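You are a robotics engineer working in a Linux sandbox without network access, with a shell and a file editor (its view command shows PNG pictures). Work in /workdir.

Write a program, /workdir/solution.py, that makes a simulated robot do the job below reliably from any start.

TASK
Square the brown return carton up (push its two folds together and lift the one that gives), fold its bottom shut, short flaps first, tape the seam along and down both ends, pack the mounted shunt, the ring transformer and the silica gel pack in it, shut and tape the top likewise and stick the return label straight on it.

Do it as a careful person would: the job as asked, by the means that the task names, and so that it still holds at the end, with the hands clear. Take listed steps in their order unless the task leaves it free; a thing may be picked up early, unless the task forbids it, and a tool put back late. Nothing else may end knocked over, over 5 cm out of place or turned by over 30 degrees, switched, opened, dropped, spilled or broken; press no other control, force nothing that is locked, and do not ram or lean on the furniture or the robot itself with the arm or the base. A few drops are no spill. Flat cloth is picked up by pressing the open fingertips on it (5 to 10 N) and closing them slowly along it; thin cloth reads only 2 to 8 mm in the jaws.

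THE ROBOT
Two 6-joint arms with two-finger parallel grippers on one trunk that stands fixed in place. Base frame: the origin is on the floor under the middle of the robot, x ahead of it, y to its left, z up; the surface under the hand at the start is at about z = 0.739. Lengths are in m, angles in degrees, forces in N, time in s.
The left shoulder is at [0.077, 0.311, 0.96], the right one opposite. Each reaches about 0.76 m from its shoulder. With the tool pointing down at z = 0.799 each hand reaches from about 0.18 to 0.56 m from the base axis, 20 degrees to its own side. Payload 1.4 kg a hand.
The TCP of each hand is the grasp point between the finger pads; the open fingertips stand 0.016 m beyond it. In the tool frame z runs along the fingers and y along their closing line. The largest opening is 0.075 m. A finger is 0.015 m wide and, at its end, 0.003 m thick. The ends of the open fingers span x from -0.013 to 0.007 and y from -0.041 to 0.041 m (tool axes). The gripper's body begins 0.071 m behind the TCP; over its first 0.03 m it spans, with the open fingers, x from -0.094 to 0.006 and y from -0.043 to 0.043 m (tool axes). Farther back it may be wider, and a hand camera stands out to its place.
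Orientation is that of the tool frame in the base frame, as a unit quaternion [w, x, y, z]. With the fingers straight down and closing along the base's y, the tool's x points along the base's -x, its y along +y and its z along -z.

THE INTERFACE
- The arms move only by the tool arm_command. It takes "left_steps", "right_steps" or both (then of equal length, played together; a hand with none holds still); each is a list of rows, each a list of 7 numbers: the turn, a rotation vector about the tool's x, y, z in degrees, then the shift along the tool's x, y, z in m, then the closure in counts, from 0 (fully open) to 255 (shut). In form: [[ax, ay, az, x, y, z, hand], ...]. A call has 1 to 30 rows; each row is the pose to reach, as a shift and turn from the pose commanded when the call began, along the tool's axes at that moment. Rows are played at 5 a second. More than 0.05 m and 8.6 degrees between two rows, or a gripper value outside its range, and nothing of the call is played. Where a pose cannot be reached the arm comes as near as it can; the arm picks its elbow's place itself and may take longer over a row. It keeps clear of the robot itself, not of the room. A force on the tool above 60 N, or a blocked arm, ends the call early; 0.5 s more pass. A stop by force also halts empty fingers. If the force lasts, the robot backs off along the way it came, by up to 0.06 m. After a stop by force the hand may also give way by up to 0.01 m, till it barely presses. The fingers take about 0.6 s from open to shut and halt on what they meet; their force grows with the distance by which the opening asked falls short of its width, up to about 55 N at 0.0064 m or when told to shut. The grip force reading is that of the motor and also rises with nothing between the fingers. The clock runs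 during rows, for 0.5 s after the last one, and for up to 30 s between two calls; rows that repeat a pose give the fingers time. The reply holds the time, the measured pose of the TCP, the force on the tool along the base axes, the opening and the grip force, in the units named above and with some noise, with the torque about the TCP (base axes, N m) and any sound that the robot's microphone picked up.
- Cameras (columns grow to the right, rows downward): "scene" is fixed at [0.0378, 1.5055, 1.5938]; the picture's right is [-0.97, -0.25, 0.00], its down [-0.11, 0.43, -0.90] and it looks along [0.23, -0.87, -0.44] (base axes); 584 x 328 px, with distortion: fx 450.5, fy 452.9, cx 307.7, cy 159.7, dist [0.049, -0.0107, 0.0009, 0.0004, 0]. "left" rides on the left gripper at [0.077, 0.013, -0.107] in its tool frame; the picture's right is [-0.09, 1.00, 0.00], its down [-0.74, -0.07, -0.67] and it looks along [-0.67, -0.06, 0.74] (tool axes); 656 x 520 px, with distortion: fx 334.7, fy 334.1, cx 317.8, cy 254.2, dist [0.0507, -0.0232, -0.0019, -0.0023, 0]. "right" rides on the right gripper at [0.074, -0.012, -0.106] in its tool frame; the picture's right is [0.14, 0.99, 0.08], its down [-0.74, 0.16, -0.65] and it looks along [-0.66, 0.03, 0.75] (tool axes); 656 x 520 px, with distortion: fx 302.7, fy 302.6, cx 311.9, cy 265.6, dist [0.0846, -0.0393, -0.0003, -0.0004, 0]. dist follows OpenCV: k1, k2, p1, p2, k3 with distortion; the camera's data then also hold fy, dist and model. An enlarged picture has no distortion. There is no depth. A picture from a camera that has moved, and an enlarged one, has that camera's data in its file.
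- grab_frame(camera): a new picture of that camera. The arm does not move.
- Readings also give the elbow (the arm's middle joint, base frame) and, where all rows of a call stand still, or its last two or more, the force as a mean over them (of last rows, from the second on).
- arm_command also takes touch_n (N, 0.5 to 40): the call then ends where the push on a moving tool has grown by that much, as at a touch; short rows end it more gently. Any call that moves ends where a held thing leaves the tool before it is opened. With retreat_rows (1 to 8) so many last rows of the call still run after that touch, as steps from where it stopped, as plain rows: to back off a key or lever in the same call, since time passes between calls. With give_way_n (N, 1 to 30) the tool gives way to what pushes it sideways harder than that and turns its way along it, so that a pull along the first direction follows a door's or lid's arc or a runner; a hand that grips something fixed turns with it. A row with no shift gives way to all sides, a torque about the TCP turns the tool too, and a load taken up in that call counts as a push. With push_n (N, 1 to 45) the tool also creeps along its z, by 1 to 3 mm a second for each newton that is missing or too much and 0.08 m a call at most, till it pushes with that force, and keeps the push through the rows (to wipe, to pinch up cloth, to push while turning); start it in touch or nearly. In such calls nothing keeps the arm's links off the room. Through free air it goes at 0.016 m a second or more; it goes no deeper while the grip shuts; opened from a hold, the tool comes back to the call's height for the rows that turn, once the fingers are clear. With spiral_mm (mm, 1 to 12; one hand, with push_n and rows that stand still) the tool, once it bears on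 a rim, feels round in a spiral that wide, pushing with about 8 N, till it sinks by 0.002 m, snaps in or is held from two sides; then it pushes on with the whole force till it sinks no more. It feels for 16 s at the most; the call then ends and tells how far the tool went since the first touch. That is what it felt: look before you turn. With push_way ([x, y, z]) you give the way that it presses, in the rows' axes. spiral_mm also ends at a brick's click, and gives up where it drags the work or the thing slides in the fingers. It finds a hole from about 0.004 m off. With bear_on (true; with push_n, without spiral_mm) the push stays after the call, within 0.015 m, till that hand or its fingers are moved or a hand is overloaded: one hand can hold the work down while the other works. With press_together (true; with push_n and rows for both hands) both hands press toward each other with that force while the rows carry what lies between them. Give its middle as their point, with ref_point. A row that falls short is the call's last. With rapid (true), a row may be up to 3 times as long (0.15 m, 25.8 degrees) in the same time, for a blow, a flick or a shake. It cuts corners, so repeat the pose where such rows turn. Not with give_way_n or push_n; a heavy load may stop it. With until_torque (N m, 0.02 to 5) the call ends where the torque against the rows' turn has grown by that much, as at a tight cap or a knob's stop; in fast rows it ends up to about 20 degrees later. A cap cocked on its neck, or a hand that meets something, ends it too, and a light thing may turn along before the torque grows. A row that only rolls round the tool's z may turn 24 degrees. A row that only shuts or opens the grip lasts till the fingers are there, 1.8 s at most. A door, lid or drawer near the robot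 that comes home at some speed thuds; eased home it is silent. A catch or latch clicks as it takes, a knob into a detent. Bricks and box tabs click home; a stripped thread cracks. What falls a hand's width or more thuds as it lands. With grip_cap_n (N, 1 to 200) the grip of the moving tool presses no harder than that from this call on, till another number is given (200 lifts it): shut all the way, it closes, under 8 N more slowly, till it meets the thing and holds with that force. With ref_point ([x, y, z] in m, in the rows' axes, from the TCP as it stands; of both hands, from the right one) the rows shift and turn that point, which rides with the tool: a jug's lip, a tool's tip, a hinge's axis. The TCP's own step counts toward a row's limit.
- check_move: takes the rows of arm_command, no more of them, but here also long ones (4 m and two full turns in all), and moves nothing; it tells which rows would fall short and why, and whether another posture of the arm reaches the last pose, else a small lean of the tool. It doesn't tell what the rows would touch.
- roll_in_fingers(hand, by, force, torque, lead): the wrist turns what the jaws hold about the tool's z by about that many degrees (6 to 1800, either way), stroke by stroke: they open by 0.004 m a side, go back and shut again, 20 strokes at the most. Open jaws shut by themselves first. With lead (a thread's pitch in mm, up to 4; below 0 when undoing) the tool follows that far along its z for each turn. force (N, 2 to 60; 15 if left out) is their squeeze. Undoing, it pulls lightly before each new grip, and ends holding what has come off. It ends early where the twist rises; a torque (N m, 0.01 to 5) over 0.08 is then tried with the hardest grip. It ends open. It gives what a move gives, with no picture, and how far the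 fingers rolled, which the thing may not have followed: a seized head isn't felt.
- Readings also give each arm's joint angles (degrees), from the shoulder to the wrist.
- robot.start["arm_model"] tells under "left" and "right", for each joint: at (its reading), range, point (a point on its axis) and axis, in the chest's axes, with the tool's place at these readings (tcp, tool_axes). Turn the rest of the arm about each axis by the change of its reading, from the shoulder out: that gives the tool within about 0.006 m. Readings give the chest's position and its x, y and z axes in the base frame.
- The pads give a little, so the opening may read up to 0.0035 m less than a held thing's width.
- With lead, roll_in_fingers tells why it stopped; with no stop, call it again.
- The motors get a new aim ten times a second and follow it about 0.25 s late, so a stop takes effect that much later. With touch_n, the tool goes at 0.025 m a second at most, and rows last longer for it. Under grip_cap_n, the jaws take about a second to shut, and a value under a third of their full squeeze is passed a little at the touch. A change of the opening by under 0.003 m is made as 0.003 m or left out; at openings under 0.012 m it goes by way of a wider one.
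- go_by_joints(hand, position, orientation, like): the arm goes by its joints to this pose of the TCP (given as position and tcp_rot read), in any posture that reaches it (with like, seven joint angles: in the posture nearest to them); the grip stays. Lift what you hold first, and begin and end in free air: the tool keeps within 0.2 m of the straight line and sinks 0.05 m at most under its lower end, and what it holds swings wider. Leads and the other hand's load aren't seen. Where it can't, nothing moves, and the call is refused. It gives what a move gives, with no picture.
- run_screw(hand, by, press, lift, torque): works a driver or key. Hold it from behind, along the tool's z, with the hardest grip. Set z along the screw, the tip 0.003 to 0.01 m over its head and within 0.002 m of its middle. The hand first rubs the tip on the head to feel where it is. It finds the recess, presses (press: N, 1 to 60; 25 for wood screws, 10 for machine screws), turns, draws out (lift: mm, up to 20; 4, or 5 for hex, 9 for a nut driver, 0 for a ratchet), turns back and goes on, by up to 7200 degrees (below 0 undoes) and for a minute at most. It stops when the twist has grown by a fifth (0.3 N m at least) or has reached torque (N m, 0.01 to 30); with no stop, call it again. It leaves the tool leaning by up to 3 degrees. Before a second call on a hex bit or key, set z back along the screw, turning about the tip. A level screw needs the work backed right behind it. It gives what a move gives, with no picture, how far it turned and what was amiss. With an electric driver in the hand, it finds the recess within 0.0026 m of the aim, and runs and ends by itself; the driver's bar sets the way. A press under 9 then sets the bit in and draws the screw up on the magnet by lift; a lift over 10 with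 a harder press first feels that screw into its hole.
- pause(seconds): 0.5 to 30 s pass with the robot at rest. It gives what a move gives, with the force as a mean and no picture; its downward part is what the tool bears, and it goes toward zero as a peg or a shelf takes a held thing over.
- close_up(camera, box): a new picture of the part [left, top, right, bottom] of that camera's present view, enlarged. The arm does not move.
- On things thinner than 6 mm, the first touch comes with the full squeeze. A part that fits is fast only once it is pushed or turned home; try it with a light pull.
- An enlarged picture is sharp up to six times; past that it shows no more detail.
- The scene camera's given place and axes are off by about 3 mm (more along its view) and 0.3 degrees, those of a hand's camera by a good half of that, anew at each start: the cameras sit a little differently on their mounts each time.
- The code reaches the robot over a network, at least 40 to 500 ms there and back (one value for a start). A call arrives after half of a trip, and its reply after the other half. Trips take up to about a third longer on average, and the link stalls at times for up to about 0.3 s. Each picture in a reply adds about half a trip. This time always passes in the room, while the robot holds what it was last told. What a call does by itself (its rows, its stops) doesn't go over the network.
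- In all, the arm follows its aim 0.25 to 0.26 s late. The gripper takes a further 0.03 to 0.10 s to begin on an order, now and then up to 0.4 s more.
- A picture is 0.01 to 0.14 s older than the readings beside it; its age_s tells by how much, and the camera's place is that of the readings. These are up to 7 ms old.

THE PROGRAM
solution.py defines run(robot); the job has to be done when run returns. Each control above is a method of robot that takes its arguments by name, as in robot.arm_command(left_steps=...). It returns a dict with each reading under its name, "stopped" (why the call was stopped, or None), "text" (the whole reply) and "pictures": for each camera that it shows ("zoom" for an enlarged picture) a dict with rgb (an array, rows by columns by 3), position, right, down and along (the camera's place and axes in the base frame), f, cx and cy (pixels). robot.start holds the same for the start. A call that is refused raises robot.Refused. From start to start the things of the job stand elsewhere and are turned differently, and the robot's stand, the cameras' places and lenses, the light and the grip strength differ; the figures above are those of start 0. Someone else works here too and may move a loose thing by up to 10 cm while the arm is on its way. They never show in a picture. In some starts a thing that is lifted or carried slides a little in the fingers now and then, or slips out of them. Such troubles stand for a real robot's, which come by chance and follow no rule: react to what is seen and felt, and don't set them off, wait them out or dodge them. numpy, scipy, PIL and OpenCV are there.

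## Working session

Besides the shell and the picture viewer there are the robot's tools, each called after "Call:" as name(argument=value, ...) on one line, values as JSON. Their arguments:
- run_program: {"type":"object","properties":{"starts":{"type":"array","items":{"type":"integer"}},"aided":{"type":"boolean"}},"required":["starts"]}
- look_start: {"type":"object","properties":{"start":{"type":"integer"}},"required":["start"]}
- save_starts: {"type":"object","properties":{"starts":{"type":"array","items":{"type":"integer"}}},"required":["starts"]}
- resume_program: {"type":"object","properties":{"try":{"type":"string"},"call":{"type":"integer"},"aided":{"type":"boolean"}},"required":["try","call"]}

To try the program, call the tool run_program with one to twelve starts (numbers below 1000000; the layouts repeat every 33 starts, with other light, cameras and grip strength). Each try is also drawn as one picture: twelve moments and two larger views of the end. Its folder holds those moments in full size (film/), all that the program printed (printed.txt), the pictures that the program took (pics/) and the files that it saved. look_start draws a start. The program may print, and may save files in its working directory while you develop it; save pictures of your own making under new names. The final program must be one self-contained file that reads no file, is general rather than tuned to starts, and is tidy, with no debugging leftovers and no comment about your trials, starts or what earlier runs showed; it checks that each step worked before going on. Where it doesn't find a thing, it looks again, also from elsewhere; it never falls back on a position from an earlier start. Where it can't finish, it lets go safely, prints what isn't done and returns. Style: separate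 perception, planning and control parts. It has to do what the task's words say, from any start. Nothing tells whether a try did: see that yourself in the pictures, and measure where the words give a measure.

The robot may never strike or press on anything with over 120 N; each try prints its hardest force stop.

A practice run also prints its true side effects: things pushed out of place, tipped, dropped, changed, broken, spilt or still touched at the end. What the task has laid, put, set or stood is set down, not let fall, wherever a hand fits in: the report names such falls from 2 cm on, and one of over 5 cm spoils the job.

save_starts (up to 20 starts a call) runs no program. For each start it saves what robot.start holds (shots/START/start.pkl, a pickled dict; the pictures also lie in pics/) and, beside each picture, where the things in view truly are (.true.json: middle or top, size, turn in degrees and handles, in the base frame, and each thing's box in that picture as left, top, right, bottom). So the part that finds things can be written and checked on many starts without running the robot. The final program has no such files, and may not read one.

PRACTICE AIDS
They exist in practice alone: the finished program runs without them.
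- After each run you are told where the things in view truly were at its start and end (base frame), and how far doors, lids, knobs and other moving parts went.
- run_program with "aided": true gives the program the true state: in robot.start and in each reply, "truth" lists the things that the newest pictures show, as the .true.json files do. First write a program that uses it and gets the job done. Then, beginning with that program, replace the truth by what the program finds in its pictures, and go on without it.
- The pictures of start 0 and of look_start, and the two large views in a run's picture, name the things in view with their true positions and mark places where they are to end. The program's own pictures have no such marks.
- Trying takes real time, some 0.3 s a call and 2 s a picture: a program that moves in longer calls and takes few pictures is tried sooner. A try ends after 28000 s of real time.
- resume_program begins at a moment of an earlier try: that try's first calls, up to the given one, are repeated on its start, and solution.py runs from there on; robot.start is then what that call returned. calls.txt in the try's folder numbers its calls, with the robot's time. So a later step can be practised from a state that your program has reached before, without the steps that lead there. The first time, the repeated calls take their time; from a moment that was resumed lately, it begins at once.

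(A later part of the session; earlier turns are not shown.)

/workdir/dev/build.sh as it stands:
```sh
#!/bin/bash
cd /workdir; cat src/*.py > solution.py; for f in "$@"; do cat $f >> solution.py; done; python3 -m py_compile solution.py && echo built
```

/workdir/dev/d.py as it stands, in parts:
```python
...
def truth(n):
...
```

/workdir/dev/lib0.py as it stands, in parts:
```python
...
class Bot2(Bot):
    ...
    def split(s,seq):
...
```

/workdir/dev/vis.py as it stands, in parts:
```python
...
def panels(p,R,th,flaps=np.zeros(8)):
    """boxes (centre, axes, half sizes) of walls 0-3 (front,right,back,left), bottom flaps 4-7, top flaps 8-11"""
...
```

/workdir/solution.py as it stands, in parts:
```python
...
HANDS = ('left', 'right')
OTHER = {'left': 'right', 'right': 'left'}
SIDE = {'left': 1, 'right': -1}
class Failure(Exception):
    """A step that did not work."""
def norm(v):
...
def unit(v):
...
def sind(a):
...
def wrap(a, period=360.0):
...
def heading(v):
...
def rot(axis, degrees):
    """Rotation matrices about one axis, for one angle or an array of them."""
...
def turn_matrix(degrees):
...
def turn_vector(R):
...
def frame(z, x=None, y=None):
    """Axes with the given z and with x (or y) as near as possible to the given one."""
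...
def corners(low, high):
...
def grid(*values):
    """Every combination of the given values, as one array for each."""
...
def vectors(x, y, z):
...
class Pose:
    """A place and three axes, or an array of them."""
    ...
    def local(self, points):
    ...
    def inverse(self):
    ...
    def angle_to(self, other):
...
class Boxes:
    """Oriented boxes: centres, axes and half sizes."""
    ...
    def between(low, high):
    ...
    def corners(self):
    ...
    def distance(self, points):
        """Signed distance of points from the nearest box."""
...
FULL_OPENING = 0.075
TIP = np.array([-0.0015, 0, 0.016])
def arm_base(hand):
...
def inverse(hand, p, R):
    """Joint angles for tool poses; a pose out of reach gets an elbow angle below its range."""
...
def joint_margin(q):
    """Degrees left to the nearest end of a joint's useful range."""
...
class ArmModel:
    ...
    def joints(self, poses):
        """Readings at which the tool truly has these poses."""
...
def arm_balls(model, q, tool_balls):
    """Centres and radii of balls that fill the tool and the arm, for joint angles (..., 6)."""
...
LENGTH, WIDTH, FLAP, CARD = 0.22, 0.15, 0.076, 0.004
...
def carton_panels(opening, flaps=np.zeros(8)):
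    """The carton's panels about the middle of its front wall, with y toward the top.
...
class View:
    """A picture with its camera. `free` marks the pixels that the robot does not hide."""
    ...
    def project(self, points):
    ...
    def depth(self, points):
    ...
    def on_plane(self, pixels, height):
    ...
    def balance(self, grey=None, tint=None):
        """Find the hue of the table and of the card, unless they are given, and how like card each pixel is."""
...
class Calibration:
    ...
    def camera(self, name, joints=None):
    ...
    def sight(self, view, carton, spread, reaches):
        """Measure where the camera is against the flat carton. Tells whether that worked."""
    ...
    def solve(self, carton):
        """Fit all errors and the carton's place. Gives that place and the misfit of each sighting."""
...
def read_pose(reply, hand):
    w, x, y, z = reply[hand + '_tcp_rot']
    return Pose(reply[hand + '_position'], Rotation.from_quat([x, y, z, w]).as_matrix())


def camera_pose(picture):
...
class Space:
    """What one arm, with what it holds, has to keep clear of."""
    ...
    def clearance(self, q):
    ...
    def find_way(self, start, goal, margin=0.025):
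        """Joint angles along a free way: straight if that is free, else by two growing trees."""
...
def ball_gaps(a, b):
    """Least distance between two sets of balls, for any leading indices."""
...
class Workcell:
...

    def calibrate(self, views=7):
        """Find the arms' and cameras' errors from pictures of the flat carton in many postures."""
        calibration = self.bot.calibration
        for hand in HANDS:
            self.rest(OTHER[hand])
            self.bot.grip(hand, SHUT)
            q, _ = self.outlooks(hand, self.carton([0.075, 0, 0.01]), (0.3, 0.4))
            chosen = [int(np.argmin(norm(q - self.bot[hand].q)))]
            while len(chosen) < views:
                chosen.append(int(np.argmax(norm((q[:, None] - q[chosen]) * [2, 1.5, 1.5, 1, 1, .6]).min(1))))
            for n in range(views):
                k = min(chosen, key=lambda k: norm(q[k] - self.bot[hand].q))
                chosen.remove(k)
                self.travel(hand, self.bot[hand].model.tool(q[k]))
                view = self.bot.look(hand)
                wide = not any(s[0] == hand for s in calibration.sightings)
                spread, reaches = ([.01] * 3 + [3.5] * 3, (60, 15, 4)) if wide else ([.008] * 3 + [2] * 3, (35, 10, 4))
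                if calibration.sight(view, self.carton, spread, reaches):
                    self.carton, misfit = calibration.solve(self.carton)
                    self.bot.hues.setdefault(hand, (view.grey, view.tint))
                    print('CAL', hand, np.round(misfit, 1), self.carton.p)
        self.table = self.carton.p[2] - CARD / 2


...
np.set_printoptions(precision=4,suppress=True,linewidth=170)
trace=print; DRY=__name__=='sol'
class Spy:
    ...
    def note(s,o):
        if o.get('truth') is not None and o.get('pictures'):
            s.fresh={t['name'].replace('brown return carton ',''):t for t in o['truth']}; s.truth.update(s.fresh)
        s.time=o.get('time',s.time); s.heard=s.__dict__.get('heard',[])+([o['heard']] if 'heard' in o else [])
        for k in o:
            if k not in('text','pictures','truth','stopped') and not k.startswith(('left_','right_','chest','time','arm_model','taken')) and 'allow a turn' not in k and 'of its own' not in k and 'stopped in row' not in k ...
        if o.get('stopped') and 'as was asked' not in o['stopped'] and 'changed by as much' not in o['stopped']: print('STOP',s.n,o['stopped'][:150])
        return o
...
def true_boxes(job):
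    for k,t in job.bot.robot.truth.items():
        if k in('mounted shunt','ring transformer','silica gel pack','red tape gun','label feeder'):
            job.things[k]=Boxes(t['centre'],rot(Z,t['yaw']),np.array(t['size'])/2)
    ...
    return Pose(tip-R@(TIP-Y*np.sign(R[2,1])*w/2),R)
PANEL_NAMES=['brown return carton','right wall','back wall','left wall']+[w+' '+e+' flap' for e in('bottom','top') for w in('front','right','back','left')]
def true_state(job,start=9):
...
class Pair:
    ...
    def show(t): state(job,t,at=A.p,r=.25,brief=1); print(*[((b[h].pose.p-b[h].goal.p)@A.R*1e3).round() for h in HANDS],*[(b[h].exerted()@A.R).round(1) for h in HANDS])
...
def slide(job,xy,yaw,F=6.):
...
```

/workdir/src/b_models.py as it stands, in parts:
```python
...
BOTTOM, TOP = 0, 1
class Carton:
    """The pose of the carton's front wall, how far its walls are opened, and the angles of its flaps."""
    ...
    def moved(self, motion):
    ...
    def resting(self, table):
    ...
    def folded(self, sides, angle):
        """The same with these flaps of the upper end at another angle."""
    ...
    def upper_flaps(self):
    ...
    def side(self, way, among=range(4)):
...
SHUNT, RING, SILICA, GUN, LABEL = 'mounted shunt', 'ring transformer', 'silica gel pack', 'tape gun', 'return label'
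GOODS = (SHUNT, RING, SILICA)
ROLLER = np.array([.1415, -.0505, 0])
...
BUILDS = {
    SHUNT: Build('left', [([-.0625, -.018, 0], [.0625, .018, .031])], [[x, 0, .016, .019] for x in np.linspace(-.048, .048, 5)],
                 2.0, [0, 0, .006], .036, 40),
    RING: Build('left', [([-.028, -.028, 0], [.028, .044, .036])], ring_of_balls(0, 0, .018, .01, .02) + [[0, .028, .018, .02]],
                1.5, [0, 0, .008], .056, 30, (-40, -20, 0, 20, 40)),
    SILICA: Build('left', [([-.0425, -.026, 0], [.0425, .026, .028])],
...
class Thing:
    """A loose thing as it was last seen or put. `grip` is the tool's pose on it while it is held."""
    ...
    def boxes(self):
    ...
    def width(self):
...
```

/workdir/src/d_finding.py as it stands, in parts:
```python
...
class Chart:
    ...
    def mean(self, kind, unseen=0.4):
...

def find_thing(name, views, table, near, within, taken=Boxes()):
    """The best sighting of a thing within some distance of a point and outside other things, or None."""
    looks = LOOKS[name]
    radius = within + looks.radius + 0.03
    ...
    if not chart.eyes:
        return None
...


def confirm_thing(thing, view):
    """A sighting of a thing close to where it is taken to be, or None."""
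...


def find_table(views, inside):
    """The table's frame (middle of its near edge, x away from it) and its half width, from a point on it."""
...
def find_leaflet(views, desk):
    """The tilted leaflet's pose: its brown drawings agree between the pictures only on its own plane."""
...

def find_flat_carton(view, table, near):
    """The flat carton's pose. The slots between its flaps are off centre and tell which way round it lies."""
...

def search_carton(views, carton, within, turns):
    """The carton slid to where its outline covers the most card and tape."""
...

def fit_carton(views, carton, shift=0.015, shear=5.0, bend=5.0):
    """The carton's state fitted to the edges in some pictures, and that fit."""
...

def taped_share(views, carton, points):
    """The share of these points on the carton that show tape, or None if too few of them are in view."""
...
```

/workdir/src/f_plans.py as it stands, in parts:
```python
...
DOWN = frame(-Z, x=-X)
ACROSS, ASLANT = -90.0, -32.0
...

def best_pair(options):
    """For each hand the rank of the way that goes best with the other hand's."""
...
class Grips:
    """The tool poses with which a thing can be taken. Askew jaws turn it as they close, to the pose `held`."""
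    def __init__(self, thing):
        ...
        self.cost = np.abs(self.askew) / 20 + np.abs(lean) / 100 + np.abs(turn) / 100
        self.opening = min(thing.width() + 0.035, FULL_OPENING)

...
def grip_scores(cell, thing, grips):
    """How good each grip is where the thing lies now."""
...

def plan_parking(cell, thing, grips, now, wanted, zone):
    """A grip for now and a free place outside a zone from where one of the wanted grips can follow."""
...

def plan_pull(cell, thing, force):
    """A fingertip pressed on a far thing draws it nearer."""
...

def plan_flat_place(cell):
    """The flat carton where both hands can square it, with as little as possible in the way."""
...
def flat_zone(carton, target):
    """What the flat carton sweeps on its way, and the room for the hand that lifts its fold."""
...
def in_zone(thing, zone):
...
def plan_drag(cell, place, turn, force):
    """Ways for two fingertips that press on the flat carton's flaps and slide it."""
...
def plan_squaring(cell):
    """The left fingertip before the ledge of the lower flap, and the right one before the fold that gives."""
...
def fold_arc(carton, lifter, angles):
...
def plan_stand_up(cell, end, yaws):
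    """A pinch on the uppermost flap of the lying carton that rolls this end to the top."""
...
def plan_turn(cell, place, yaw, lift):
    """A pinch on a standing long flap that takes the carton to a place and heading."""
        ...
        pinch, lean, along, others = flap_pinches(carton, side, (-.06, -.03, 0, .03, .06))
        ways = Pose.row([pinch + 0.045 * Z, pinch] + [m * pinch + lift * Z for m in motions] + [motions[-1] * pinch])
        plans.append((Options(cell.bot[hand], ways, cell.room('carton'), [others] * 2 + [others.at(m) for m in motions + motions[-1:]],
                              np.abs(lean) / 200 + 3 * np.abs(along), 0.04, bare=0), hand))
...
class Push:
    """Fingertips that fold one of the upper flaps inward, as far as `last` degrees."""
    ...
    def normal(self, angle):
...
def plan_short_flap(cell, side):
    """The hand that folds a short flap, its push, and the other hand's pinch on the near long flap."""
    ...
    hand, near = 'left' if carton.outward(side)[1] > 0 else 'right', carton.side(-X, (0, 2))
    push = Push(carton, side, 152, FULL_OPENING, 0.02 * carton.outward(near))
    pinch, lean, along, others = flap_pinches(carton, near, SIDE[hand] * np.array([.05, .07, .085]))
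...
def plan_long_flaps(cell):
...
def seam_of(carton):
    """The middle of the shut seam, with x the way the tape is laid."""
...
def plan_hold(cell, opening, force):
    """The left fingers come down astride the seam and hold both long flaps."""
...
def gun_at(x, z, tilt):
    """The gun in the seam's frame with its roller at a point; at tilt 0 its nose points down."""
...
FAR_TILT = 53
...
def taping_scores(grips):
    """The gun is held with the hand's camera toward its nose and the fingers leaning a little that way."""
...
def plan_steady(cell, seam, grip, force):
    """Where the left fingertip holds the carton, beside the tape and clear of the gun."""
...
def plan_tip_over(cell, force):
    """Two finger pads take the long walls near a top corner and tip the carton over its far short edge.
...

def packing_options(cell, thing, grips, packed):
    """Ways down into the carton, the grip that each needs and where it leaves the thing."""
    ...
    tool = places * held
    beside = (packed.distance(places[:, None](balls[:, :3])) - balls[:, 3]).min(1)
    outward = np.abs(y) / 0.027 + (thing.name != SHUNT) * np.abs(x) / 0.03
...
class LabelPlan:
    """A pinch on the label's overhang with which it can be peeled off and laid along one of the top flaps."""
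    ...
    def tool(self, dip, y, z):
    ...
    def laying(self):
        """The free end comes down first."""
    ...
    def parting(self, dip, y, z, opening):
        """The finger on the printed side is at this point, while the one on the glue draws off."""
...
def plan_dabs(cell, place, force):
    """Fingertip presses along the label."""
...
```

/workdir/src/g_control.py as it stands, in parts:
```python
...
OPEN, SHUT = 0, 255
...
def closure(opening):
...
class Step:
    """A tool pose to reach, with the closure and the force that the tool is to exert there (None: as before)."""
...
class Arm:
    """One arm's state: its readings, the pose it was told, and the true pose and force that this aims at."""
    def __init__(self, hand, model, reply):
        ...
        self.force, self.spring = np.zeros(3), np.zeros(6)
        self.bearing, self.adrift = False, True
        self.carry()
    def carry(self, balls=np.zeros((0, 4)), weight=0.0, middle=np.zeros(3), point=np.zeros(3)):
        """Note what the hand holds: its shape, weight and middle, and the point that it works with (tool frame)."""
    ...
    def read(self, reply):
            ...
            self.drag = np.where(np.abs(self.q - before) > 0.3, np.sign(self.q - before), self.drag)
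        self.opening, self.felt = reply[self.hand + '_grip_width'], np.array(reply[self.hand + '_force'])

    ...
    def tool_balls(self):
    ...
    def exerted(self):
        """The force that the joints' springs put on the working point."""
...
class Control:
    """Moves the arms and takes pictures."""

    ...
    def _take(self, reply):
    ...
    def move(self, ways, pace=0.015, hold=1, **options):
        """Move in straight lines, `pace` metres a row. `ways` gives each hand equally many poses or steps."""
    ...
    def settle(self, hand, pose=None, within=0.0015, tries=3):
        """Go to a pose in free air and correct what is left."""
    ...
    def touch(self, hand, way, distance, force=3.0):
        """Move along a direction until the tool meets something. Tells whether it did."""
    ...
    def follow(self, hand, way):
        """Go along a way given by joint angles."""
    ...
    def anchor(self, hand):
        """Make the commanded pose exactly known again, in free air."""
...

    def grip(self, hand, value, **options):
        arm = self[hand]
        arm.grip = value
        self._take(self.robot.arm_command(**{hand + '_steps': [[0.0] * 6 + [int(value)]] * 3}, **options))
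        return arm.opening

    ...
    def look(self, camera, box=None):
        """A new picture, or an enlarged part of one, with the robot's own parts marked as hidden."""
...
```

View /workdir/dev/m.png

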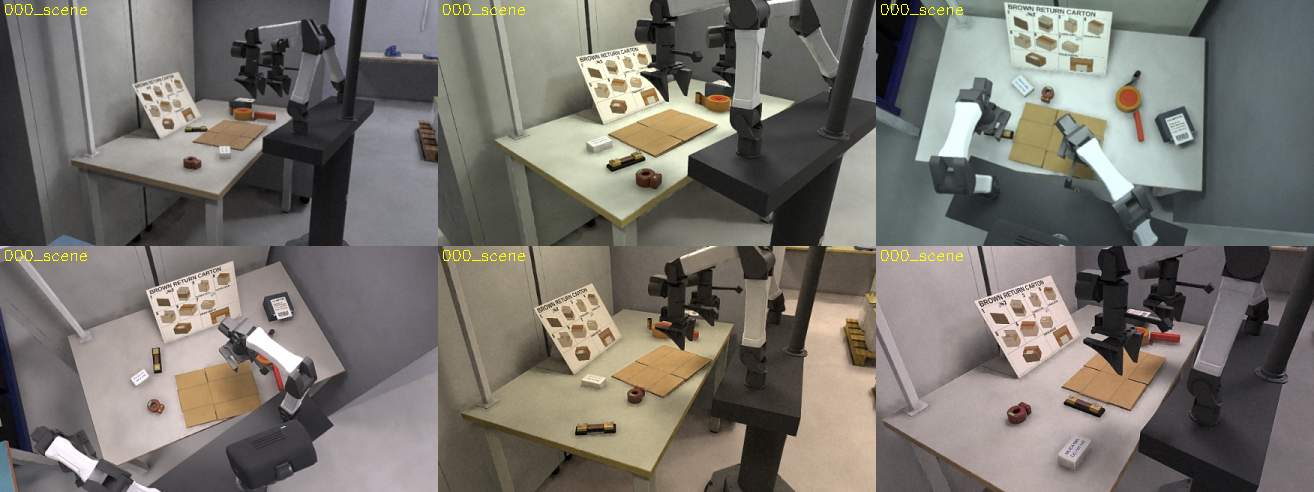

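```bash
cd /workdir && cat > src/h_workcell.py <<'E'
# ======================================================================== control: getting about and looking round

UNSEEN = (Boxes.between([.2, -1, 0], [1.2, 1, .8]) + Boxes.between([.68, -1, 0], [1.2, 1, 1.03])
          + Boxes.between([.15, -1, 0], [1.2, -.5, 2]))


class Workcell:
    """The robot, with what it knows of the things around it."""

    def __init__(self, robot):
        self.bot, self.things, self.carton, self.packed = Control(robot), {}, None, {}
        self.table, self.fixed = 0.74, UNSEEN
        self.desk = self.half_width = self.spot = self.lying_spot = None

    def lay_out(self, desk, half_width, leaflet):
        """Note the table, what stands beside and on it, and the spots where the carton is worked on."""
        self.desk, self.half_width = desk, half_width
        sides = Boxes.between([-.2, -2, -1], [1, -half_width - .01, 2]) + Boxes.between([.3, half_width, -1], [1, 2, 2])
        self.fixed = sides.at(desk) + LEAFLET.at(leaflet)
        edge = desk.p @ desk.R[:, 0] / desk.R[0, 0]
        self.spot, self.lying_spot = (np.array([max(x, edge + 0.14), 0, self.table]) for x in (0.43, 0.47))

    def table_box(self):
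        return Boxes.between([-1, -2, 0], [2, 2, self.table])

    def off_table(self):
        return (Boxes.between([-1, -2, -1], [0, 2, 1]) + Boxes.between([-1, self.half_width, -1], [1, 2, 1])).at(self.desk)

    def room(self, *ignore):
        parts = {name: thing.boxes() for name, thing in self.things.items() if thing.grip is None}
        parts.update(table=self.table_box(), carton=self.carton.panels if self.carton else Boxes())
        return sum((boxes for name, boxes in parts.items() if name not in ignore), self.fixed)

    def space(self, hand, *ignore, alone=False):
        arm = self.bot[hand]
        return Space(arm.model, arm.tool_balls(), self.room(*ignore), None if alone else self.bot[OTHER[hand]].balls())

    def travel(self, hand, pose, *ignore):
        """Take the tool to a pose by a free way. The other arm makes room if it is idle."""
        arm, other = self.bot[hand], self.bot[OTHER[hand]]
        goal = arm.model.joints([pose])[0]
        if joint_margin(goal) < -6:
            raise Failure('a pose is out of the %s arm\'s reach' % hand)
        arm.idle = False
        line = arm_balls(arm.model, np.linspace(arm.q, goal, 12)[2:], arm.tool_balls())
        if other.idle and ball_gaps(line, other.balls()).min() < 0.06:
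            self.rest(other.hand)
        self.bot.follow(hand, self.space(hand, *ignore).find_way(arm.q, goal))

    def rest(self, *hands):
        for hand in hands:
            pose = Pose([0.25, 0.37 * SIDE[hand], 1.04], DOWN)
            if norm(self.bot[hand].goal.p - pose.p) > 0.01:
                self.travel(hand, pose)
            self.bot[hand].idle = True

    def outlooks(self, hand, target, distances, lowest, tilt=22.0):
        """Joint angles at which this hand's camera has a free view of a point, and the lines from there to the camera."""
        model, other = self.bot[hand].model, self.bot[OTHER[hand]]
        around, up, far, spin = np.random.default_rng(1).uniform([0, lowest, distances[0], 0], [360, 90, distances[1], 360], (4000, 4)).T
        toward = rot(Z, around) @ rot(Y, -up)
        lines = far[:, None] * toward[..., 0]
        q = model.joints(Pose(target + lines, toward @ frame(-X, x=Y) @ rot(Z, spin) @ rot(X, -tilt)) * model.mount.inverse())
        good = np.flatnonzero(joint_margin(q) > 6)
        good = good[self.space(hand, alone=other.idle).clearance(q[good]) > 0.04]
        if self.carton and norm((target - self.carton.middle)[:2]) > 0.15:
            good = good[self.carton.panels.distance(target + np.linspace(0.2 * lines[good], lines[good], 12)).min(0) > 0.04]
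        if not len(good):
            raise Failure('the %s camera cannot get a view' % hand)
        return q[good], lines[good]

    def watch(self, hand, target, distances, way=Z, lowest=30):
        """A picture of a point, taken as nearly as is handy from the given direction."""
        arm = self.bot[hand]
        q, lines = self.outlooks(hand, target, distances, lowest)
        self.travel(hand, arm.model.tool(q[np.argmax(unit(lines) @ unit(way) - norm(q - arm.q) / 1500)]))
        arm.idle = True
        return self.bot.look(hand)

    def find_flat(self):
        """Look for the flat carton, from one side after the other."""
        near = np.array([0.45, 0.03, self.table])
        for hand, way in itertools.product(HANDS, (Z, Z - 0.5 * X, Z + 0.5 * Y)):
            self.rest(OTHER[hand])
            view = self.watch(hand, near, (0.44, 0.5), way, 50)
            pose = find_flat_carton(view, self.table, near)
            if pose is not None:
                self.carton = Carton(pose)
                return
            card = view.on_plane(np.argwhere(view.card * view.free > 0.8)[::9, ::-1], self.table)
            card = card[norm(card - near) < 0.35]
            near = np.median(card, 0) if len(card) > 200 else near
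        raise Failure('the carton was not found')

    def calibrate(self, count=7):
        """Find the arms' and cameras' errors from pictures of the flat carton in many postures. Gives those pictures."""
        calibration, views = self.bot.calibration, []
        calibration.sightings = []
        for hand in HANDS:
            self.rest(OTHER[hand])
            q, _ = self.outlooks(hand, self.carton.middle, (0.3, 0.4), 35, 14.0)
            chosen, good = [int(np.argmin(norm(q - self.bot[hand].q)))], 0
            while len(chosen) < count:
                chosen.append(int(np.argmax(norm((q[:, None] - q[chosen]) * [2, 1.5, 1.5, 1, 1, .6]).min(1))))
            while chosen:
                k = chosen.pop(np.argmin(norm(q[chosen] - self.bot[hand].q)))
                self.travel(hand, self.bot[hand].model.tool(q[k]))
                views.append(self.bot.look(hand))
                spread, reaches = ([.008] * 3 + [2] * 3, (35, 10, 4)) if good else ([.015] * 3 + [4] * 3, (60, 15, 4))
                if calibration.sight(views[-1], self.carton.pose, spread, reaches):
                    pose, misfit = calibration.solve(self.carton.pose)
                    self.carton, good = Carton(pose), good + 1
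                    self.bot.hues.setdefault(hand, (views[-1].grey, views[-1].tint))
            if good < count - 2 or misfit.max() > 8:
                raise Failure('the pictures of the flat carton disagree')
        self.table = self.carton.pose.p[2] - CARD / 2
        for view in views:
            view.pose = calibration.camera(view.camera, view.joints)
        return views

    def survey(self):
        """Find the carton, the robot's own errors, the table and all loose things."""
        for hand in HANDS:
            self.bot.anchor(hand)
            self.bot.grip(hand, SHUT)
        self.things, self.carton = {}, None
        self.find_flat()
        views = self.calibrate()
        for hand in ('right', 'left'):
            views += [self.watch(hand, self.carton.middle * [0, 1, 1] + [x, y * SIDE[hand], 0], (0.38, 0.46))
                      for x, y in ((0.55, 0.3), (0.42, 0.42))]
            self.rest(hand)
        desk, half_width = find_table(views, np.array([*self.carton.middle[:2], self.table]))
        self.lay_out(desk, half_width, find_leaflet(views, desk))
        for name in (GUN, LABEL) + GOODS:
            self.things[name] = self.search(name, views)

    def search(self, name, views=()):
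        """Find a thing on its side of the table, with more pictures from elsewhere as long as it doesn't show."""
        hand, views = BUILDS[name].hand, list(views)
        middle, taken = self.desk([0.25, 0.33 * SIDE[hand], 0]), self.room(name, 'table')
        for x, y in ((0, 0), (0.1, -0.15), (0.1, 0.12), (-0.1, 0.12), (-0.1, -0.15)):
            sighting = find_thing(name, views, self.table, middle, 0.36, taken)
            near = sighting.pose.p if sighting else middle + [x, y * SIDE[hand], 0]
            views.append(self.watch(hand, near, (0.25, 0.35)))
            sighting = find_thing(name, views[-1:], self.table, near, 0.03 if sighting else 0.25, taken)
            if sighting:
                return Thing(name, sighting.pose, sighting.scale)
        raise Failure('the %s was not found' % name)

    def see(self, thing):
        """Find a thing anew."""
        view = self.watch(thing.hand, thing.pose.p, (0.28, 0.36))
        sighting = find_thing(thing.name, [view], self.table, thing.pose.p, 0.14, self.room(thing.name, 'table'))
        thing.pose = (sighting or self.search(thing.name)).pose

    def glance(self, thing):
        """Tell from where the hand is whether a thing still lies in its place, and note that more exactly."""
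        sighting = confirm_thing(thing, self.bot.look(thing.hand))
        if sighting is None or norm(sighting.pose.p - thing.pose.p) > 0.02 or sighting.pose.angle_to(thing.pose) > 15:
            return False
        thing.pose = sighting.pose
        return True

    def carton_view(self, hand):
        target = np.array([*self.carton.middle[:2], self.carton.panels.corners()[..., 2].max() - 0.05])
        return self.watch(hand, target, (0.4, 0.48), [-0.25, 0.65 * SIDE[hand], 0.72])

    def see_carton(self, *others, **spreads):
        """Fit the carton's state to new pictures, and give those. It may also have slid, or be in one of some other states."""
        views = [self.carton_view(hand) for hand in HANDS]
        carton, fit = fit_carton(views, self.carton, **spreads)
        if fit.share < 0.65:
            guesses = [search_carton(views, guess, 0.12, range(-45, 46, 9)) for guess in (self.carton, *others)]
            carton, fit = max([(carton, fit)] + [fit_carton(views, g, **spreads) for g in guesses], key=lambda f: f[1].share)
        if fit.share < 0.45:
            raise Failure('the carton was not found')
        self.carton = carton
        return views

    def check_carton(self, hand):
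        """Make sure from where a hand is that the carton is still in its place."""
        carton, fit = fit_carton([self.bot.look(hand)], self.carton, 0.008, 2.0, 3.0)
        if fit.count > 30 and (fit.share < 0.35 or norm(carton.middle - self.carton.middle) > 0.015):
            raise Failure('the carton has moved')


E
cat > src/i_handling.py <<'E'
# ======================================================================== control: handling loose things


def load(arm, thing):
    """Note that a hand holds a thing."""
    balls, grip = thing.balls(), thing.grip
    middle = grip.local(balls[:, :3].mean(0))
    arm.carry(np.column_stack([grip.local(balls[:, :3]), balls[:, 3]]), thing.build.weight, middle,
              grip.local(ROLLER) if thing.name == GUN else middle)


def check_hold(cell, thing):
    arm = cell.bot[thing.hand]
    if not 0.7 * thing.width() < arm.opening < thing.width() + 0.012:
        thing.grip = None
        arm.carry()
        raise Failure('the %s is not in the hand' % thing.name)


def pick(cell, thing, grips, k):
    """Take a thing from the table. Tells whether it still lay where it was expected."""
    bot, hand = cell.bot, thing.hand
    bot.grip(hand, closure(grips.opening))
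    cell.travel(hand, thing.pose * grips.taken[k] + 0.07 * Z)
    if not cell.glance(thing):
        cell.see(thing)
        return False
    pose = thing.pose * grips.taken[k]
    bot.go(hand, pose + 0.04 * Z, pose, pace=0.01)
    bot.settle(hand)
    bot.grip(hand, SHUT, thing.build.squeeze)
    check_hold(cell, thing)
    thing.grip = grips.held[k]
    load(bot[hand], thing)
    bot.go(hand, pose + 0.07 * Z, pace=0.01)
    check_hold(cell, thing)
    return True


def set_down(cell, thing, pose, way_out, gap):
    """Lower what a hand holds till it rests, open by a gap and draw back."""
    bot, hand = cell.bot, thing.hand
    check_hold(cell, thing)
    bot.go(hand, pose + 0.003 * Z, pace=0.008)
    bot[hand].carry()
    bot.go(hand, pose)
    bot.grip(hand, closure(bot[hand].opening + gap))
    thing.pose, thing.grip = pose * thing.grip.inverse(), None
    bot.go(hand, way_out)


def put(cell, thing, place):
    pose = place * thing.grip
    cell.travel(thing.hand, pose + 0.06 * Z)
    set_down(cell, thing, pose, pose + 0.07 * Z, 0.025)


def pull(cell, thing, force=3.0):
    bot, hand = cell.bot, thing.hand
    bot[hand].carry(point=TIP)
    way = plan_pull(cell, thing, force)
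    bot.grip(hand, SHUT)
    cell.travel(hand, way[0])
    bot.go(hand, way[1], Step(way[1], force=-force * Z), way[2], Step(way[2], force=0 * Z), way[3], pace=0.008)
    thing.pose = thing.pose + (way[2].p - way[1].p)
    cell.see(thing)


def make_ready(cell, thing, grips, wanted, zone=Boxes()):
    """Bring a thing to lie outside a zone and so that one of the wanted grips can take it. Gives that grip."""
    for _ in range(6):
        now = grip_scores(cell, thing, grips)
        if np.isfinite((now + wanted).max()) and not in_zone(thing, zone):
            return (now + wanted).argmax()
        if np.isfinite(now.max()):
            k, place = plan_parking(cell, thing, grips, now, wanted, zone + work_zone(cell))
            if pick(cell, thing, grips, k):
                put(cell, thing, place)
        else:
            pull(cell, thing)
    raise Failure('the %s cannot be brought within reach' % thing.name)


def fetch(cell, thing, grips, wanted):
    """Take a thing with one of the wanted grips, and give that."""
    for _ in range(3):
        k = make_ready(cell, thing, grips, wanted)
        if pick(cell, thing, grips, k):
            return k
    raise Failure('the %s does not stay in its place' % thing.name)


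def clear_zone(cell, zone):
    """Move the goods and the gun out of a zone, and lay the gun ready for taping."""
    for thing in sorted(cell.things.values(), key=lambda t: norm(t.pose.p - arm_base(t.hand))):
        if thing.name == GUN or thing.name in GOODS and in_zone(thing, zone):
            grips = Grips(thing)
            make_ready(cell, thing, grips, taping_scores(grips) if thing.name == GUN else upright_scores(grips), zone)


def let_go(cell):
    """Put down what the hands hold, stop pressing and draw both hands back."""
    bot = cell.bot
    for hand, arm in bot.arms.items():
        held = [thing for thing in cell.things.values() if thing.hand == hand and thing.grip is not None]
        if not arm.idle:
            arm.bearing, arm.aim = False, arm.q
            bot.go(hand, Step(arm.pose, force=0 * Z))
            if not held:
                arm.carry()
                bot.grip(hand, min(arm.grip, closure(0.03)))
            bot.go(hand, plan_retreat(cell, hand))
        for thing in held:
            put(cell, thing, plan_putting(cell, thing))
        arm.idle = True


E
cat > src/j_carton.py <<'E'
# ======================================================================== control: working on the carton

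CARTON_WEIGHT = 1.3


def approach(cell, hand, pose, opening):
    """Bring a hand to the carton with its fingers this far apart."""
    cell.bot.grip(hand, closure(opening))
    cell.travel(hand, pose)
    cell.check_carton(hand)


def drag_flat(cell, target, force=5.0):
    bot, carton = cell.bot, cell.carton
    turn = wrap(heading(target.pose.R[:, 0]) - heading(carton.pose.R[:, 0]))
    share = min(1, 50 / max(abs(turn), 1))
    place = carton.middle + share * (target.middle - carton.middle)
    ways = plan_drag(cell, place, share * turn, force)
    for hand, way in ways.items():
        approach(cell, hand, way[0], 0)
    bot.move({hand: [way[1], Step(way[1], force=-force * Z), *way[2:6], Step(way[5], force=0 * Z), way[6]]
              for hand, way in ways.items()}, pace=0.008)
    cell.carton = carton.moved(carton.slide(place, share * turn))
    cell.see_carton()


def lay_flat_ready(cell):
    """Make room, and slide the flat carton to where both hands can square it."""
    target = plan_flat_place(cell)
    for _ in range(5):
        clear_zone(cell, flat_zone(cell.carton, target) + work_zone(cell))
        if norm(cell.carton.middle - target.middle) < 0.025 and cell.carton.pose.angle_to(target.pose) < 8:
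            return
        drag_flat(cell, target)
    raise Failure('the flat carton does not slide into place')


def open_walls(cell):
    """The left fingertip stops the carton while the right one pushes the far fold toward it and lifts it."""
    bot, carton = cell.bot, cell.carton
    stop, lifter = plan_squaring(cell)
    inward = carton.pose.R[:, 1]
    for hand, pose, opening in (('right', lifter, FULL_OPENING), ('left', stop, 0)):
        bot[hand].carry()
        approach(cell, hand, pose + 0.04 * Z, opening)
    bot.go('left', stop, pace=0.006)
    bot.settle('left')
    bot.go('left', stop + 0.014 * inward, pace=0.003)
    bot.touch('left', unit(0.4 * inward - Z), 0.03)
    bot['left'].bearing = True
    bot.go('left', Step(bot['left'].pose, force=-8 * Z))
    bot.go('right', lifter, pace=0.006)
    bot.settle('right')
    bot.go('right', *fold_arc(carton, lifter, range(2, 21, 3)), pace=0.004, hold=0)
    bot.go('right', *fold_arc(carton, lifter, range(23, 147, 3)), pace=0.009, hold=12)
    bot.go('right', *fold_arc(carton, lifter, range(143, 66, -4)), pace=0.012)
    bot.go('left', Step(bot['left'].goal, force=0 * Z))
    bot['left'].bearing = False
    bot.move({'left': [bot['left'].goal - 0.04 * inward + 0.03 * Z], 'right': [bot['right'].goal + 0.02 * (Z + carton.pose.R[:, 0])]})
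    cell.carton = Carton(carton.pose, 85)
    cell.see_carton(carton, Carton(carton.pose, 30), Carton(carton.pose, 60))


def square_up(cell):
    if cell.carton.opening < 20:
        lay_flat_ready(cell)
        open_walls(cell)
    if cell.carton.opening < 65:
        raise Failure('the carton did not open')


def pinch(cell, hand, way, opening):
    """Take a flap between the fingers."""
    approach(cell, hand, way[0], opening)
    cell.bot.go(hand, way[1], pace=0.009)
    if cell.bot.grip(hand, SHUT) < 0.0012:
        raise Failure('the fingers missed the flap')


def carry_by_flap(cell, hand, way, motion, weight):
    """Pinch a flap, take the carton along a way and let go."""
    bot, arm, before = cell.bot, cell.bot[hand], cell.carton
    cell.rest(OTHER[hand])
    pinch(cell, hand, way, 0.042)
    arm.carry(weight=weight, middle=way[1].local(before.middle))
    bot.go(hand, *way[2:-2], pace=0.012)
    bot.go(hand, way[-2], pace=0.006)
    arm.carry()
    bot.go(hand, way[-2])
    bot.grip(hand, closure(0.032))
    bot.go(hand, way[-1])
    cell.carton = before.moved(motion)
    cell.see_carton(before)


def tip_over(cell, force=5.0):
    bot, before = cell.bot, cell.carton
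    plans, left, motion = plan_tip_over(cell, force)
    for hand, (way, pad) in plans.items():
        bot[hand].carry(point=pad)
        approach(cell, hand, way[0], FULL_OPENING)
    for hand, (way, _) in plans.items():
        bot.settle(hand, way[1] + 0.005 * SIDE[hand] * left)
    for stages, share, pace in (([1], 0, .01), ([1], 1, .01), ([2], 1, .008), ([3, 4, 5, 6], 1, .012), ([7], 1, .006), ([7, 8], 0, .015)):
        bot.move({hand: [Step(way[k], force=-SIDE[hand] * share * force * left + 0.5 * Z * (1 < k < 5)) for k in stages]
                  for hand, (way, _) in plans.items()}, pace=pace)
    cell.carton = before.moved(motion).resting(cell.table)
    cell.see_carton(before)


def set_up(cell, end, yaw):
    """Stand the carton on the work spot, with this end up and its seam at this heading."""
    place = cell.spot + 0.02 * X * (yaw == ASLANT)
    for _ in range(5):
        carton = cell.carton
        for arm in cell.bot.arms.values():
            arm.carry()
        if carton.upper_end is None:
            carry_by_flap(cell, *plan_stand_up(cell, end, (yaw, yaw - 10, yaw + 15, yaw + 30, yaw + 45, yaw + 60)), CARTON_WEIGHT)
        elif carton.upper_end != end:
            tip_over(cell)
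        elif norm((carton.middle - place)[:2]) > 0.02 or abs(wrap(heading(carton.pose.R[:, 0]) - yaw, 180)) > 6:
            lifted = not cell.packed
            carry_by_flap(cell, *plan_turn(cell, place, yaw, 0.018 * lifted), CARTON_WEIGHT * lifted)
        else:
            return
    raise Failure('the carton does not stand where it should')


def bend(cell, pushes, force, holder=None, limit=16.0):
    """Fold flaps with as much force as they turn out to need, crease them and let them come back."""
    bot = cell.bot
    for hand, push in pushes.items():
        bot[hand].carry(point=TIP)
        approach(cell, hand, push.step(push.first, gap=0.03).pose, push.opening)
    if holder:
        held_at, held_goal = bot[holder].pose, bot[holder].goal
        bot[holder].carry(point=held_at.local(pushes[OTHER[holder]].hinge + 0.04 * Z))

    def go(rows):
        ways = {hand: [pushes[hand].step(*row) for row in rows[hand]] for hand in pushes}
        if holder:
            ways[holder] = [Step(held_goal, force=-step.force * [1, 1, 0]) for step in ways[OTHER[holder]]]
        bot.move(ways, pace=0.008)

    forces, aims = dict.fromkeys(pushes, force), {hand: push.first + 15 for hand, push in pushes.items()}
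    go({hand: [(push.first,), (aims[hand], 0.8 * force, push.first + 5)] for hand, push in pushes.items()})
    for _ in range(20):
        drift = (bot[holder].pose.p - held_at.p) * [1, 1, 0] if holder else 0
        angles, radii = zip(*(push.read(bot[hand], drift) for hand, push in pushes.items()))
        if all(a > p.last - 7 for a, p in zip(angles, pushes.values())) or min(radii) < 0.025 or min(forces.values()) >= limit:
            break
        rows = {}
        for (hand, push), angle in zip(pushes.items(), angles):
            forces[hand] = float(np.clip(forces[hand] + 0.13 * (aims[hand] - angle), 2, limit))
            aims[hand] = min(angle + 17, push.last)
            midway = (angle + aims[hand]) / 2
            rows[hand] = [(midway, forces[hand], angle), (aims[hand], forces[hand], midway)]
        go(rows)
    bot.pause(2.5)
    go({hand: [(a, share * forces[hand], a) for a, share in zip(np.linspace(1, 0.55, 6) * aims[hand], (.7, .5, .35, .2, 0, 0))]
        for hand in pushes})
    bot.move({hand: [bot[hand].goal + 0.03 * Z] for hand in pushes})


def fold_short_flaps(cell, end):
    """One hand holds the near long flap while the other folds; first the flap whose push squares the walls."""
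    for _ in range(4):
        set_up(cell, end, ACROSS)
        carton = cell.carton
        first = (carton.side(-X, (0, 2)) + (1 if carton.opening < 90 else 3)) % 4
        sides = [side for side in (first, 4 - first) if carton.upper_flaps()[side] < 70]
        if not sides:
            return
        hand, push, way = plan_short_flap(cell, sides[0])
        pinch(cell, OTHER[hand], way, 0.04)
        bend(cell, {hand: push}, 4.5, OTHER[hand])
        cell.bot[OTHER[hand]].carry()
        cell.bot.grip(OTHER[hand], closure(0.035))
        cell.bot.go(OTHER[hand], way[0])
        cell.carton = Carton(carton.pose, 88, carton.folded(sides[:1], 88).flaps)
        cell.see_carton(carton, carton.folded(sides[:1], 45))
    raise Failure('the short flaps do not stay folded')


def fold_long_flaps(cell, end):
    if cell.carton.upper_flaps()[::2].max() < 25:
        set_up(cell, end, ASLANT)
    before = cell.carton
    bend(cell, plan_long_flaps(cell), 5.0)
    cell.carton = before.folded([0, 2], 52)
    cell.see_carton(before, before.folded([0], 52), before.folded([2], 52))
    if cell.carton.upper_flaps()[::2].min() < 38:
        raise Failure('the long flaps do not stay folded')


def hold_shut(cell, force=15.0):
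    bot = cell.bot
    opening = np.clip(WIDTH + 0.03 - 2 * FLAP * sind(cell.carton.upper_flaps()[::2].min()), 0.06, FULL_OPENING)
    bot['left'].carry(point=TIP)
    way = plan_hold(cell, opening, force)
    approach(cell, 'left', way[0], opening)
    bot.settle('left')
    for pose, share in ((way[1], 0.3), (way[2], 0.7), (way[2], 1)):
        bot.go('left', Step(pose, force=-share * force * Z), pace=0.006)
    if bot['left'].pose.p[2] > way[2].p[2] + 0.015:
        raise Failure('the flaps do not go down')
    cell.carton = cell.carton.folded(range(4), 90)


class Taping:
    """Guides the gun's roller in the seam's frame."""

    PRESS = 5.0

    def __init__(self, cell, gun):
        self.cell, self.bot, self.gun = cell, cell.bot, gun
        self.seam, self.offset = seam_of(cell.carton), np.zeros(3)

    def roll(self, x, z, tilt, way=np.zeros(3), tries=3):
        """Go to a place, pressing one way; with more than one try, correct what is left across that way."""
        arm, free = self.bot['right'], way == 0
        for _ in range(tries):
            pose = self.seam * (gun_at(x, z, tilt) + self.offset * free) * self.gun.grip
            self.bot.go('right', Step(pose, force=self.seam.R @ way * self.PRESS), pace=0.005)
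            error = ([x, 0, z] - self.seam.local(arm.pose(arm.point))) * free
            if norm(error) < 0.004 or tries == 1:
                break
            self.offset = np.clip(self.offset + 0.7 * error, -0.02, 0.02)
        check_hold(self.cell, self.gun)

    def round_edge(self, *places):
        """The roller eases off and goes round an edge in the air."""
        for place in places:
            self.roll(*place, tries=3 if place is places[-1] else 1)
            if place is places[0]:
                self.offset = np.zeros(3)

    def first_half(self):
        self.cell.travel('right', self.seam * gun_at(-.155, -.05, 0) * self.gun.grip)
        self.roll(-.133, -.052, 0)
        self.roll(-.125, -.052, 0, X)
        self.roll(-.125, -.014, 0, X)
        self.round_edge((-.126, -.014, 0), (-.132, .018, 0), (-.1, .016, 0))
        self.roll(-.1, .011, 0, -Z, 1)
        self.roll(-.04, .011, 0, -Z, 1)

    def second_half(self):
        self.roll(.06, .011, 20, -Z)
        self.roll(.098, .011, 20, -Z)
        self.round_edge((.098, .012, 20), (.11, .022, FAR_TILT), (.136, .018, FAR_TILT), (.132, -.016, FAR_TILT))
        self.roll(.125, -.016, FAR_TILT, -X, 1)
        self.roll(.125, -.052, FAR_TILT, -X)

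    def cut(self):
        for tilt in (45, 39, 33):
            self.roll(.125, -.052, tilt, -X, 1)
        self.roll(.125, -.052, 36, tries=1)
        self.roll(.15, -.05, 40, tries=1)


def steady(cell, seam, grip, force=13.0):
    """The left hand leaves the seam and holds the carton beside it."""
    bot = cell.bot
    pose = plan_steady(cell, seam, grip, force)
    bot.go('left', Step(bot['left'].goal, force=0 * Z), bot['left'].goal + seam.R @ [0.04, 0, 0.04])
    bot.grip('left', SHUT)
    cell.travel('left', pose + 0.04 * Z)
    bot.go('left', pose + 0.005 * Z)
    bot.settle('left')
    bot.go('left', Step(pose, force=-3 * Z), Step(pose, force=-force * Z))


def is_taped(cell, views):
    seam, along = seam_of(cell.carton), np.linspace(-1, 1, 12)
    stretches = [vectors(0.1 * along, 0, 0.001)] + [vectors(s * (LENGTH / 2 + CARD), 0, 0.012 * along - 0.024) for s in (-1, 1)]
    shares = [taped_share(views, cell.carton, seam(points + 0.012 * Y)) for points in stretches]
    return cell.carton.upper_flaps()[::2].min() > 80 and all(share is None or share > 0.7 for share in shares)


def tape_seam(cell):
    bot, gun, before = cell.bot, cell.things[GUN], cell.carton
    grips = Grips(gun)
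    fetch(cell, gun, grips, taping_scores(grips))
    hold_shut(cell)
    taping = Taping(cell, gun)
    taping.first_half()
    steady(cell, taping.seam, gun.grip)
    taping.second_half()
    taping.cut()
    bot.go('left', Step(bot['left'].goal, force=0 * Z), bot['left'].goal + 0.04 * Z)
    cell.rest('left')
    put(cell, gun, gun.pose)
    if not is_taped(cell, cell.see_carton(before)):
        raise Failure('the tape does not cover the seam')


E
cat > src/k_job.py <<'E'
# ======================================================================== the job


def pack(cell, name):
    bot, thing = cell.bot, cell.things[name]
    set_up(cell, TOP, ACROSS)
    grips = Grips(thing)
    options, needed, places = packing_options(cell, thing, grips)
    wanted = np.full(grips.square, -np.inf)
    np.maximum.at(wanted, needed, options.scores)
    k = fetch(cell, thing, grips, 3 * np.resize(wanted, len(grips.cost)))
    pose = places[np.where(needed == k % grips.square, options.scores, -np.inf).argmax()] * thing.grip
    cell.travel(thing.hand, pose + 0.215 * Z)
    check_hold(cell, thing)
    bot.go(thing.hand, pose + 0.06 * Z, pace=0.012)
    set_down(cell, thing, pose, pose + 0.205 * Z, 0.012)
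    cell.packed[name] = cell.things.pop(name).boxes().at(cell.carton.pose.inverse())
    cell.see_carton()


def stick_label(cell):
    bot, label, hand = cell.bot, cell.things[LABEL], BUILDS[LABEL].hand
    bot[hand].carry()
    cell.see(label)
    plan = LabelPlan(cell, label)
    at = label.pose * plan.pinch
    bot.grip(hand, closure(0.03))
    cell.travel(hand, at * Pose(-0.04 * Z))
    bot.go(hand, at, pace=0.008)
    bot.settle(hand)
    bot.grip(hand, SHUT)
    bot.go(hand, at + 0.1 * Z, pace=0.006)
    cell.rest(OTHER[hand])
    way = plan.laying()
    bot[hand].carry(plan.balls())
    cell.travel(hand, way[0])
    bot[hand].carry()
    bot.settle(hand)
    bot.go(hand, *way[1:], pace=0.006)
    bot.go(hand, *[Step(plan.parting(*stage), grip=closure(stage[3])) for stage in plan.PARTING], pace=0.006, hold=3)
    bot.go(hand, bot[hand].goal + 0.06 * Z, pace=0.006)
    cell.see_carton()
    press_label(cell, plan.place)


def press_label(cell, place, force=4.0):
    for arm in cell.bot.arms.values():
        arm.carry(point=TIP)
    hand, dabs = plan_dabs(cell, place, force)
    approach(cell, hand, dabs[0] + 0.04 * Z, 0)
    for dab in dabs:
        cell.bot.go(hand, dab + 0.012 * Z, dab, Step(dab, force=-force * Z), Step(dab, force=0 * Z), dab + 0.012 * Z, pace=0.008)
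    cell.bot.go(hand, dabs[-1] + 0.05 * Z)
    cell.see_carton()


def put_gun_back(cell):
    gun = cell.things[GUN]
    grips = Grips(gun)
    if norm(gun.pose.p - gun.home.p) > 0.02 or gun.pose.angle_to(gun.home) > 15:
        wanted, places = plan_return(cell, gun, grips)
        put(cell, gun, places[fetch(cell, gun, grips, wanted)])
    cell.rest(*HANDS)


STEPS = (('find the things', Workcell.survey),
         ('square the carton up', square_up),
         ('fold the short bottom flaps', fold_short_flaps, BOTTOM),
         ('fold the long bottom flaps', fold_long_flaps, BOTTOM),
         ('tape the bottom', tape_seam),
         ('turn the carton over', set_up, TOP, ACROSS),
         *(('pack the ' + name, pack, name) for name in GOODS),
         ('fold the short top flaps', fold_short_flaps, TOP),
         ('fold the long top flaps', fold_long_flaps, TOP),
         ('tape the top', tape_seam),
         ('stick the label on', stick_label),
         ('put the tape gun back', put_gun_back))


def attempt(cell, name, step, *arguments):
    """Do one step. After a failure let go, look anew and try again. Tells whether it was done."""
    for k in range(3):
        try:
            if k:
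                let_go(cell)
                if cell.things:
                    cell.see_carton()
            step(cell, *arguments)
            return True
        except (Failure, cell.bot.robot.Refused) as failure:
            print('Trouble while trying to %s: %s.' % (name, failure))
    return False


def run(robot):
    cell = Workcell(robot)
    for k, step in enumerate(STEPS):
        if not attempt(cell, *step):
            attempt(cell, 'let go', let_go)
            print('Not done: %s.' % ', '.join(name for name, *_ in STEPS[k:]))
            return
    print('The carton is packed, taped and labelled.')
E
python3 - <<'E'
import re
def sub(f,a,b,n=1):
    s=open(f).read(); assert a in s,(f,a); open(f,'w').write(s.replace(a,b) if n==0 else s.replace(a,b,n))
f='/workdir/src/g_control.py'
sub(f,"self.bearing, self.adrift = False, True","self.bearing, self.adrift, self.idle, self.squeeze = False, True, True, 200")
sub(f,'''    def grip(self, hand, value, **options):
        arm = self[hand]
        arm.grip = value
        self._take(self.robot.arm_command(**{hand + '_steps': [[0.0] * 6 + [int(value)]] * 3}, **options))
        return arm.opening''','''    def grip(self, hand, value, squeeze=200):
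        """Set the closure, and the most newtons that the fingers may press with. Gives their opening."""
        arm = self[hand]
        if (value, squeeze) != (arm.grip, arm.squeeze):
            options = {} if squeeze == arm.squeeze else {'grip_cap_n': squeeze}
            arm.grip, arm.squeeze = value, squeeze
            self._take(self.robot.arm_command(**{hand + '_steps': [[0.0] * 6 + [int(value)]] * 3}, **options))
        return arm.opening''')
f='/workdir/src/f_plans.py'
sub(f,"        self.opening = min(thing.width() + 0.035, FULL_OPENING)","        self.opening, self.square = min(thing.width() + 0.035, FULL_OPENING), (self.askew == 0).sum()")
sub(f,'''def plan_parking(''','''def upright_scores(grips):
    return np.where((grips.askew == 0) & (grips.held.R[:, 2, 2] < -0.96), 5 - grips.cost, -np.inf)


def work_zone(cell):
    """The room that the carton needs while it is stood up, turned and tipped."""
    return sum((Boxes(cell.spot + 0.02 * X, rot(Z, yaw), [.17, .075, .3]) for yaw in (0, 45, 90, 135)),
               Boxes(cell.spot + 0.02 * X, rot(Z, ASLANT), [.2, .1, .3]))


def plan_parking(''')
sub(f,'''def plan_pull(''','''def plan_putting(cell, thing):
    """A free place for a thing that is held."""
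    grips = Grips(thing)
    same = np.where(norm(grips.held.p - thing.grip.p) + norm(grips.held.R - thing.grip.R).sum(1) < 1e-6, 0, -np.inf)
    return plan_parking(cell, thing, grips, same, same, work_zone(cell))[1]


def plan_return(cell, thing, grips):
    """How well each grip can lay a thing back about where it was found, and the place for each."""
    x, y, turn = grid((0, -.02, .02), (0, -.02, .02), (0, -18, 18))
    places = Pose(thing.home.p + vectors(x, y, 0), rot(Z, turn) @ thing.home.R)
    scores = np.array([grip_scores(cell, Thing(thing.name, place), grips)
                       - 100 * in_zone(Thing(thing.name, place), cell.room(thing.name, 'table')) for place in places])
    scores = np.where((grips.askew == 0) & (scores > -50), scores - (np.hypot(x, y) / 0.02 + np.abs(turn) / 18)[:, None], -np.inf)
    if not np.isfinite(scores.max()):
        raise Failure('the place of the %s cannot be reached' % thing.name)
    return np.resize(scores.max(0)[:grips.square], len(grips.cost)), places[np.resize(scores.argmax(0)[:grips.square], len(grips.cost))]


def plan_retreat(cell, hand):
    """A pose a little way off from where a hand is, with as much room as can be had."""
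    arm = cell.bot[hand]
    poses = arm.pose + 0.05 * unit(vectors(*grid((-1, 0, 1), (-1, 0, 1), (0.01, 1, 2))) - arm.pose.R[:, 2])
    q = arm.model.joints(poses)
    return poses[np.argmax(cell.space(hand).clearance(q) + np.minimum(joint_margin(q), 0))]


def plan_pull(''')
sub(f,"+ [motions[-1] * pinch])\n","+ [motions[-1] * pinch + z * Z for z in (0, 0.045)])\n")
sub(f,"for m in motions + motions[-1:]]","for m in motions + motions[-1:] * 2]")
sub(f,"def packing_options(cell, thing, grips, packed):","def packing_options(cell, thing, grips):")
sub(f,"    beside = (packed.distance(","    packed = sum(cell.packed.values(), Boxes()).at(cell.carton.pose)\n    beside = (packed.distance(")
sub(f,"Push(carton, side, 152, FULL_OPENING,","Push(carton, side, 145 if cell.packed else 152, FULL_OPENING,")
E
cat > dev/ed.py <<'E'
import glob
def sub(f,a,b,n=1):
    f=f if '/' in f else glob.glob('/workdir/src/%s_*.py'%f)[0]
    s=open(f).read(); assert a in s,(f,a); open(f,'w').write(s.replace(a,b) if n==0 else s.replace(a,b,n))
def redef(f,name,new):
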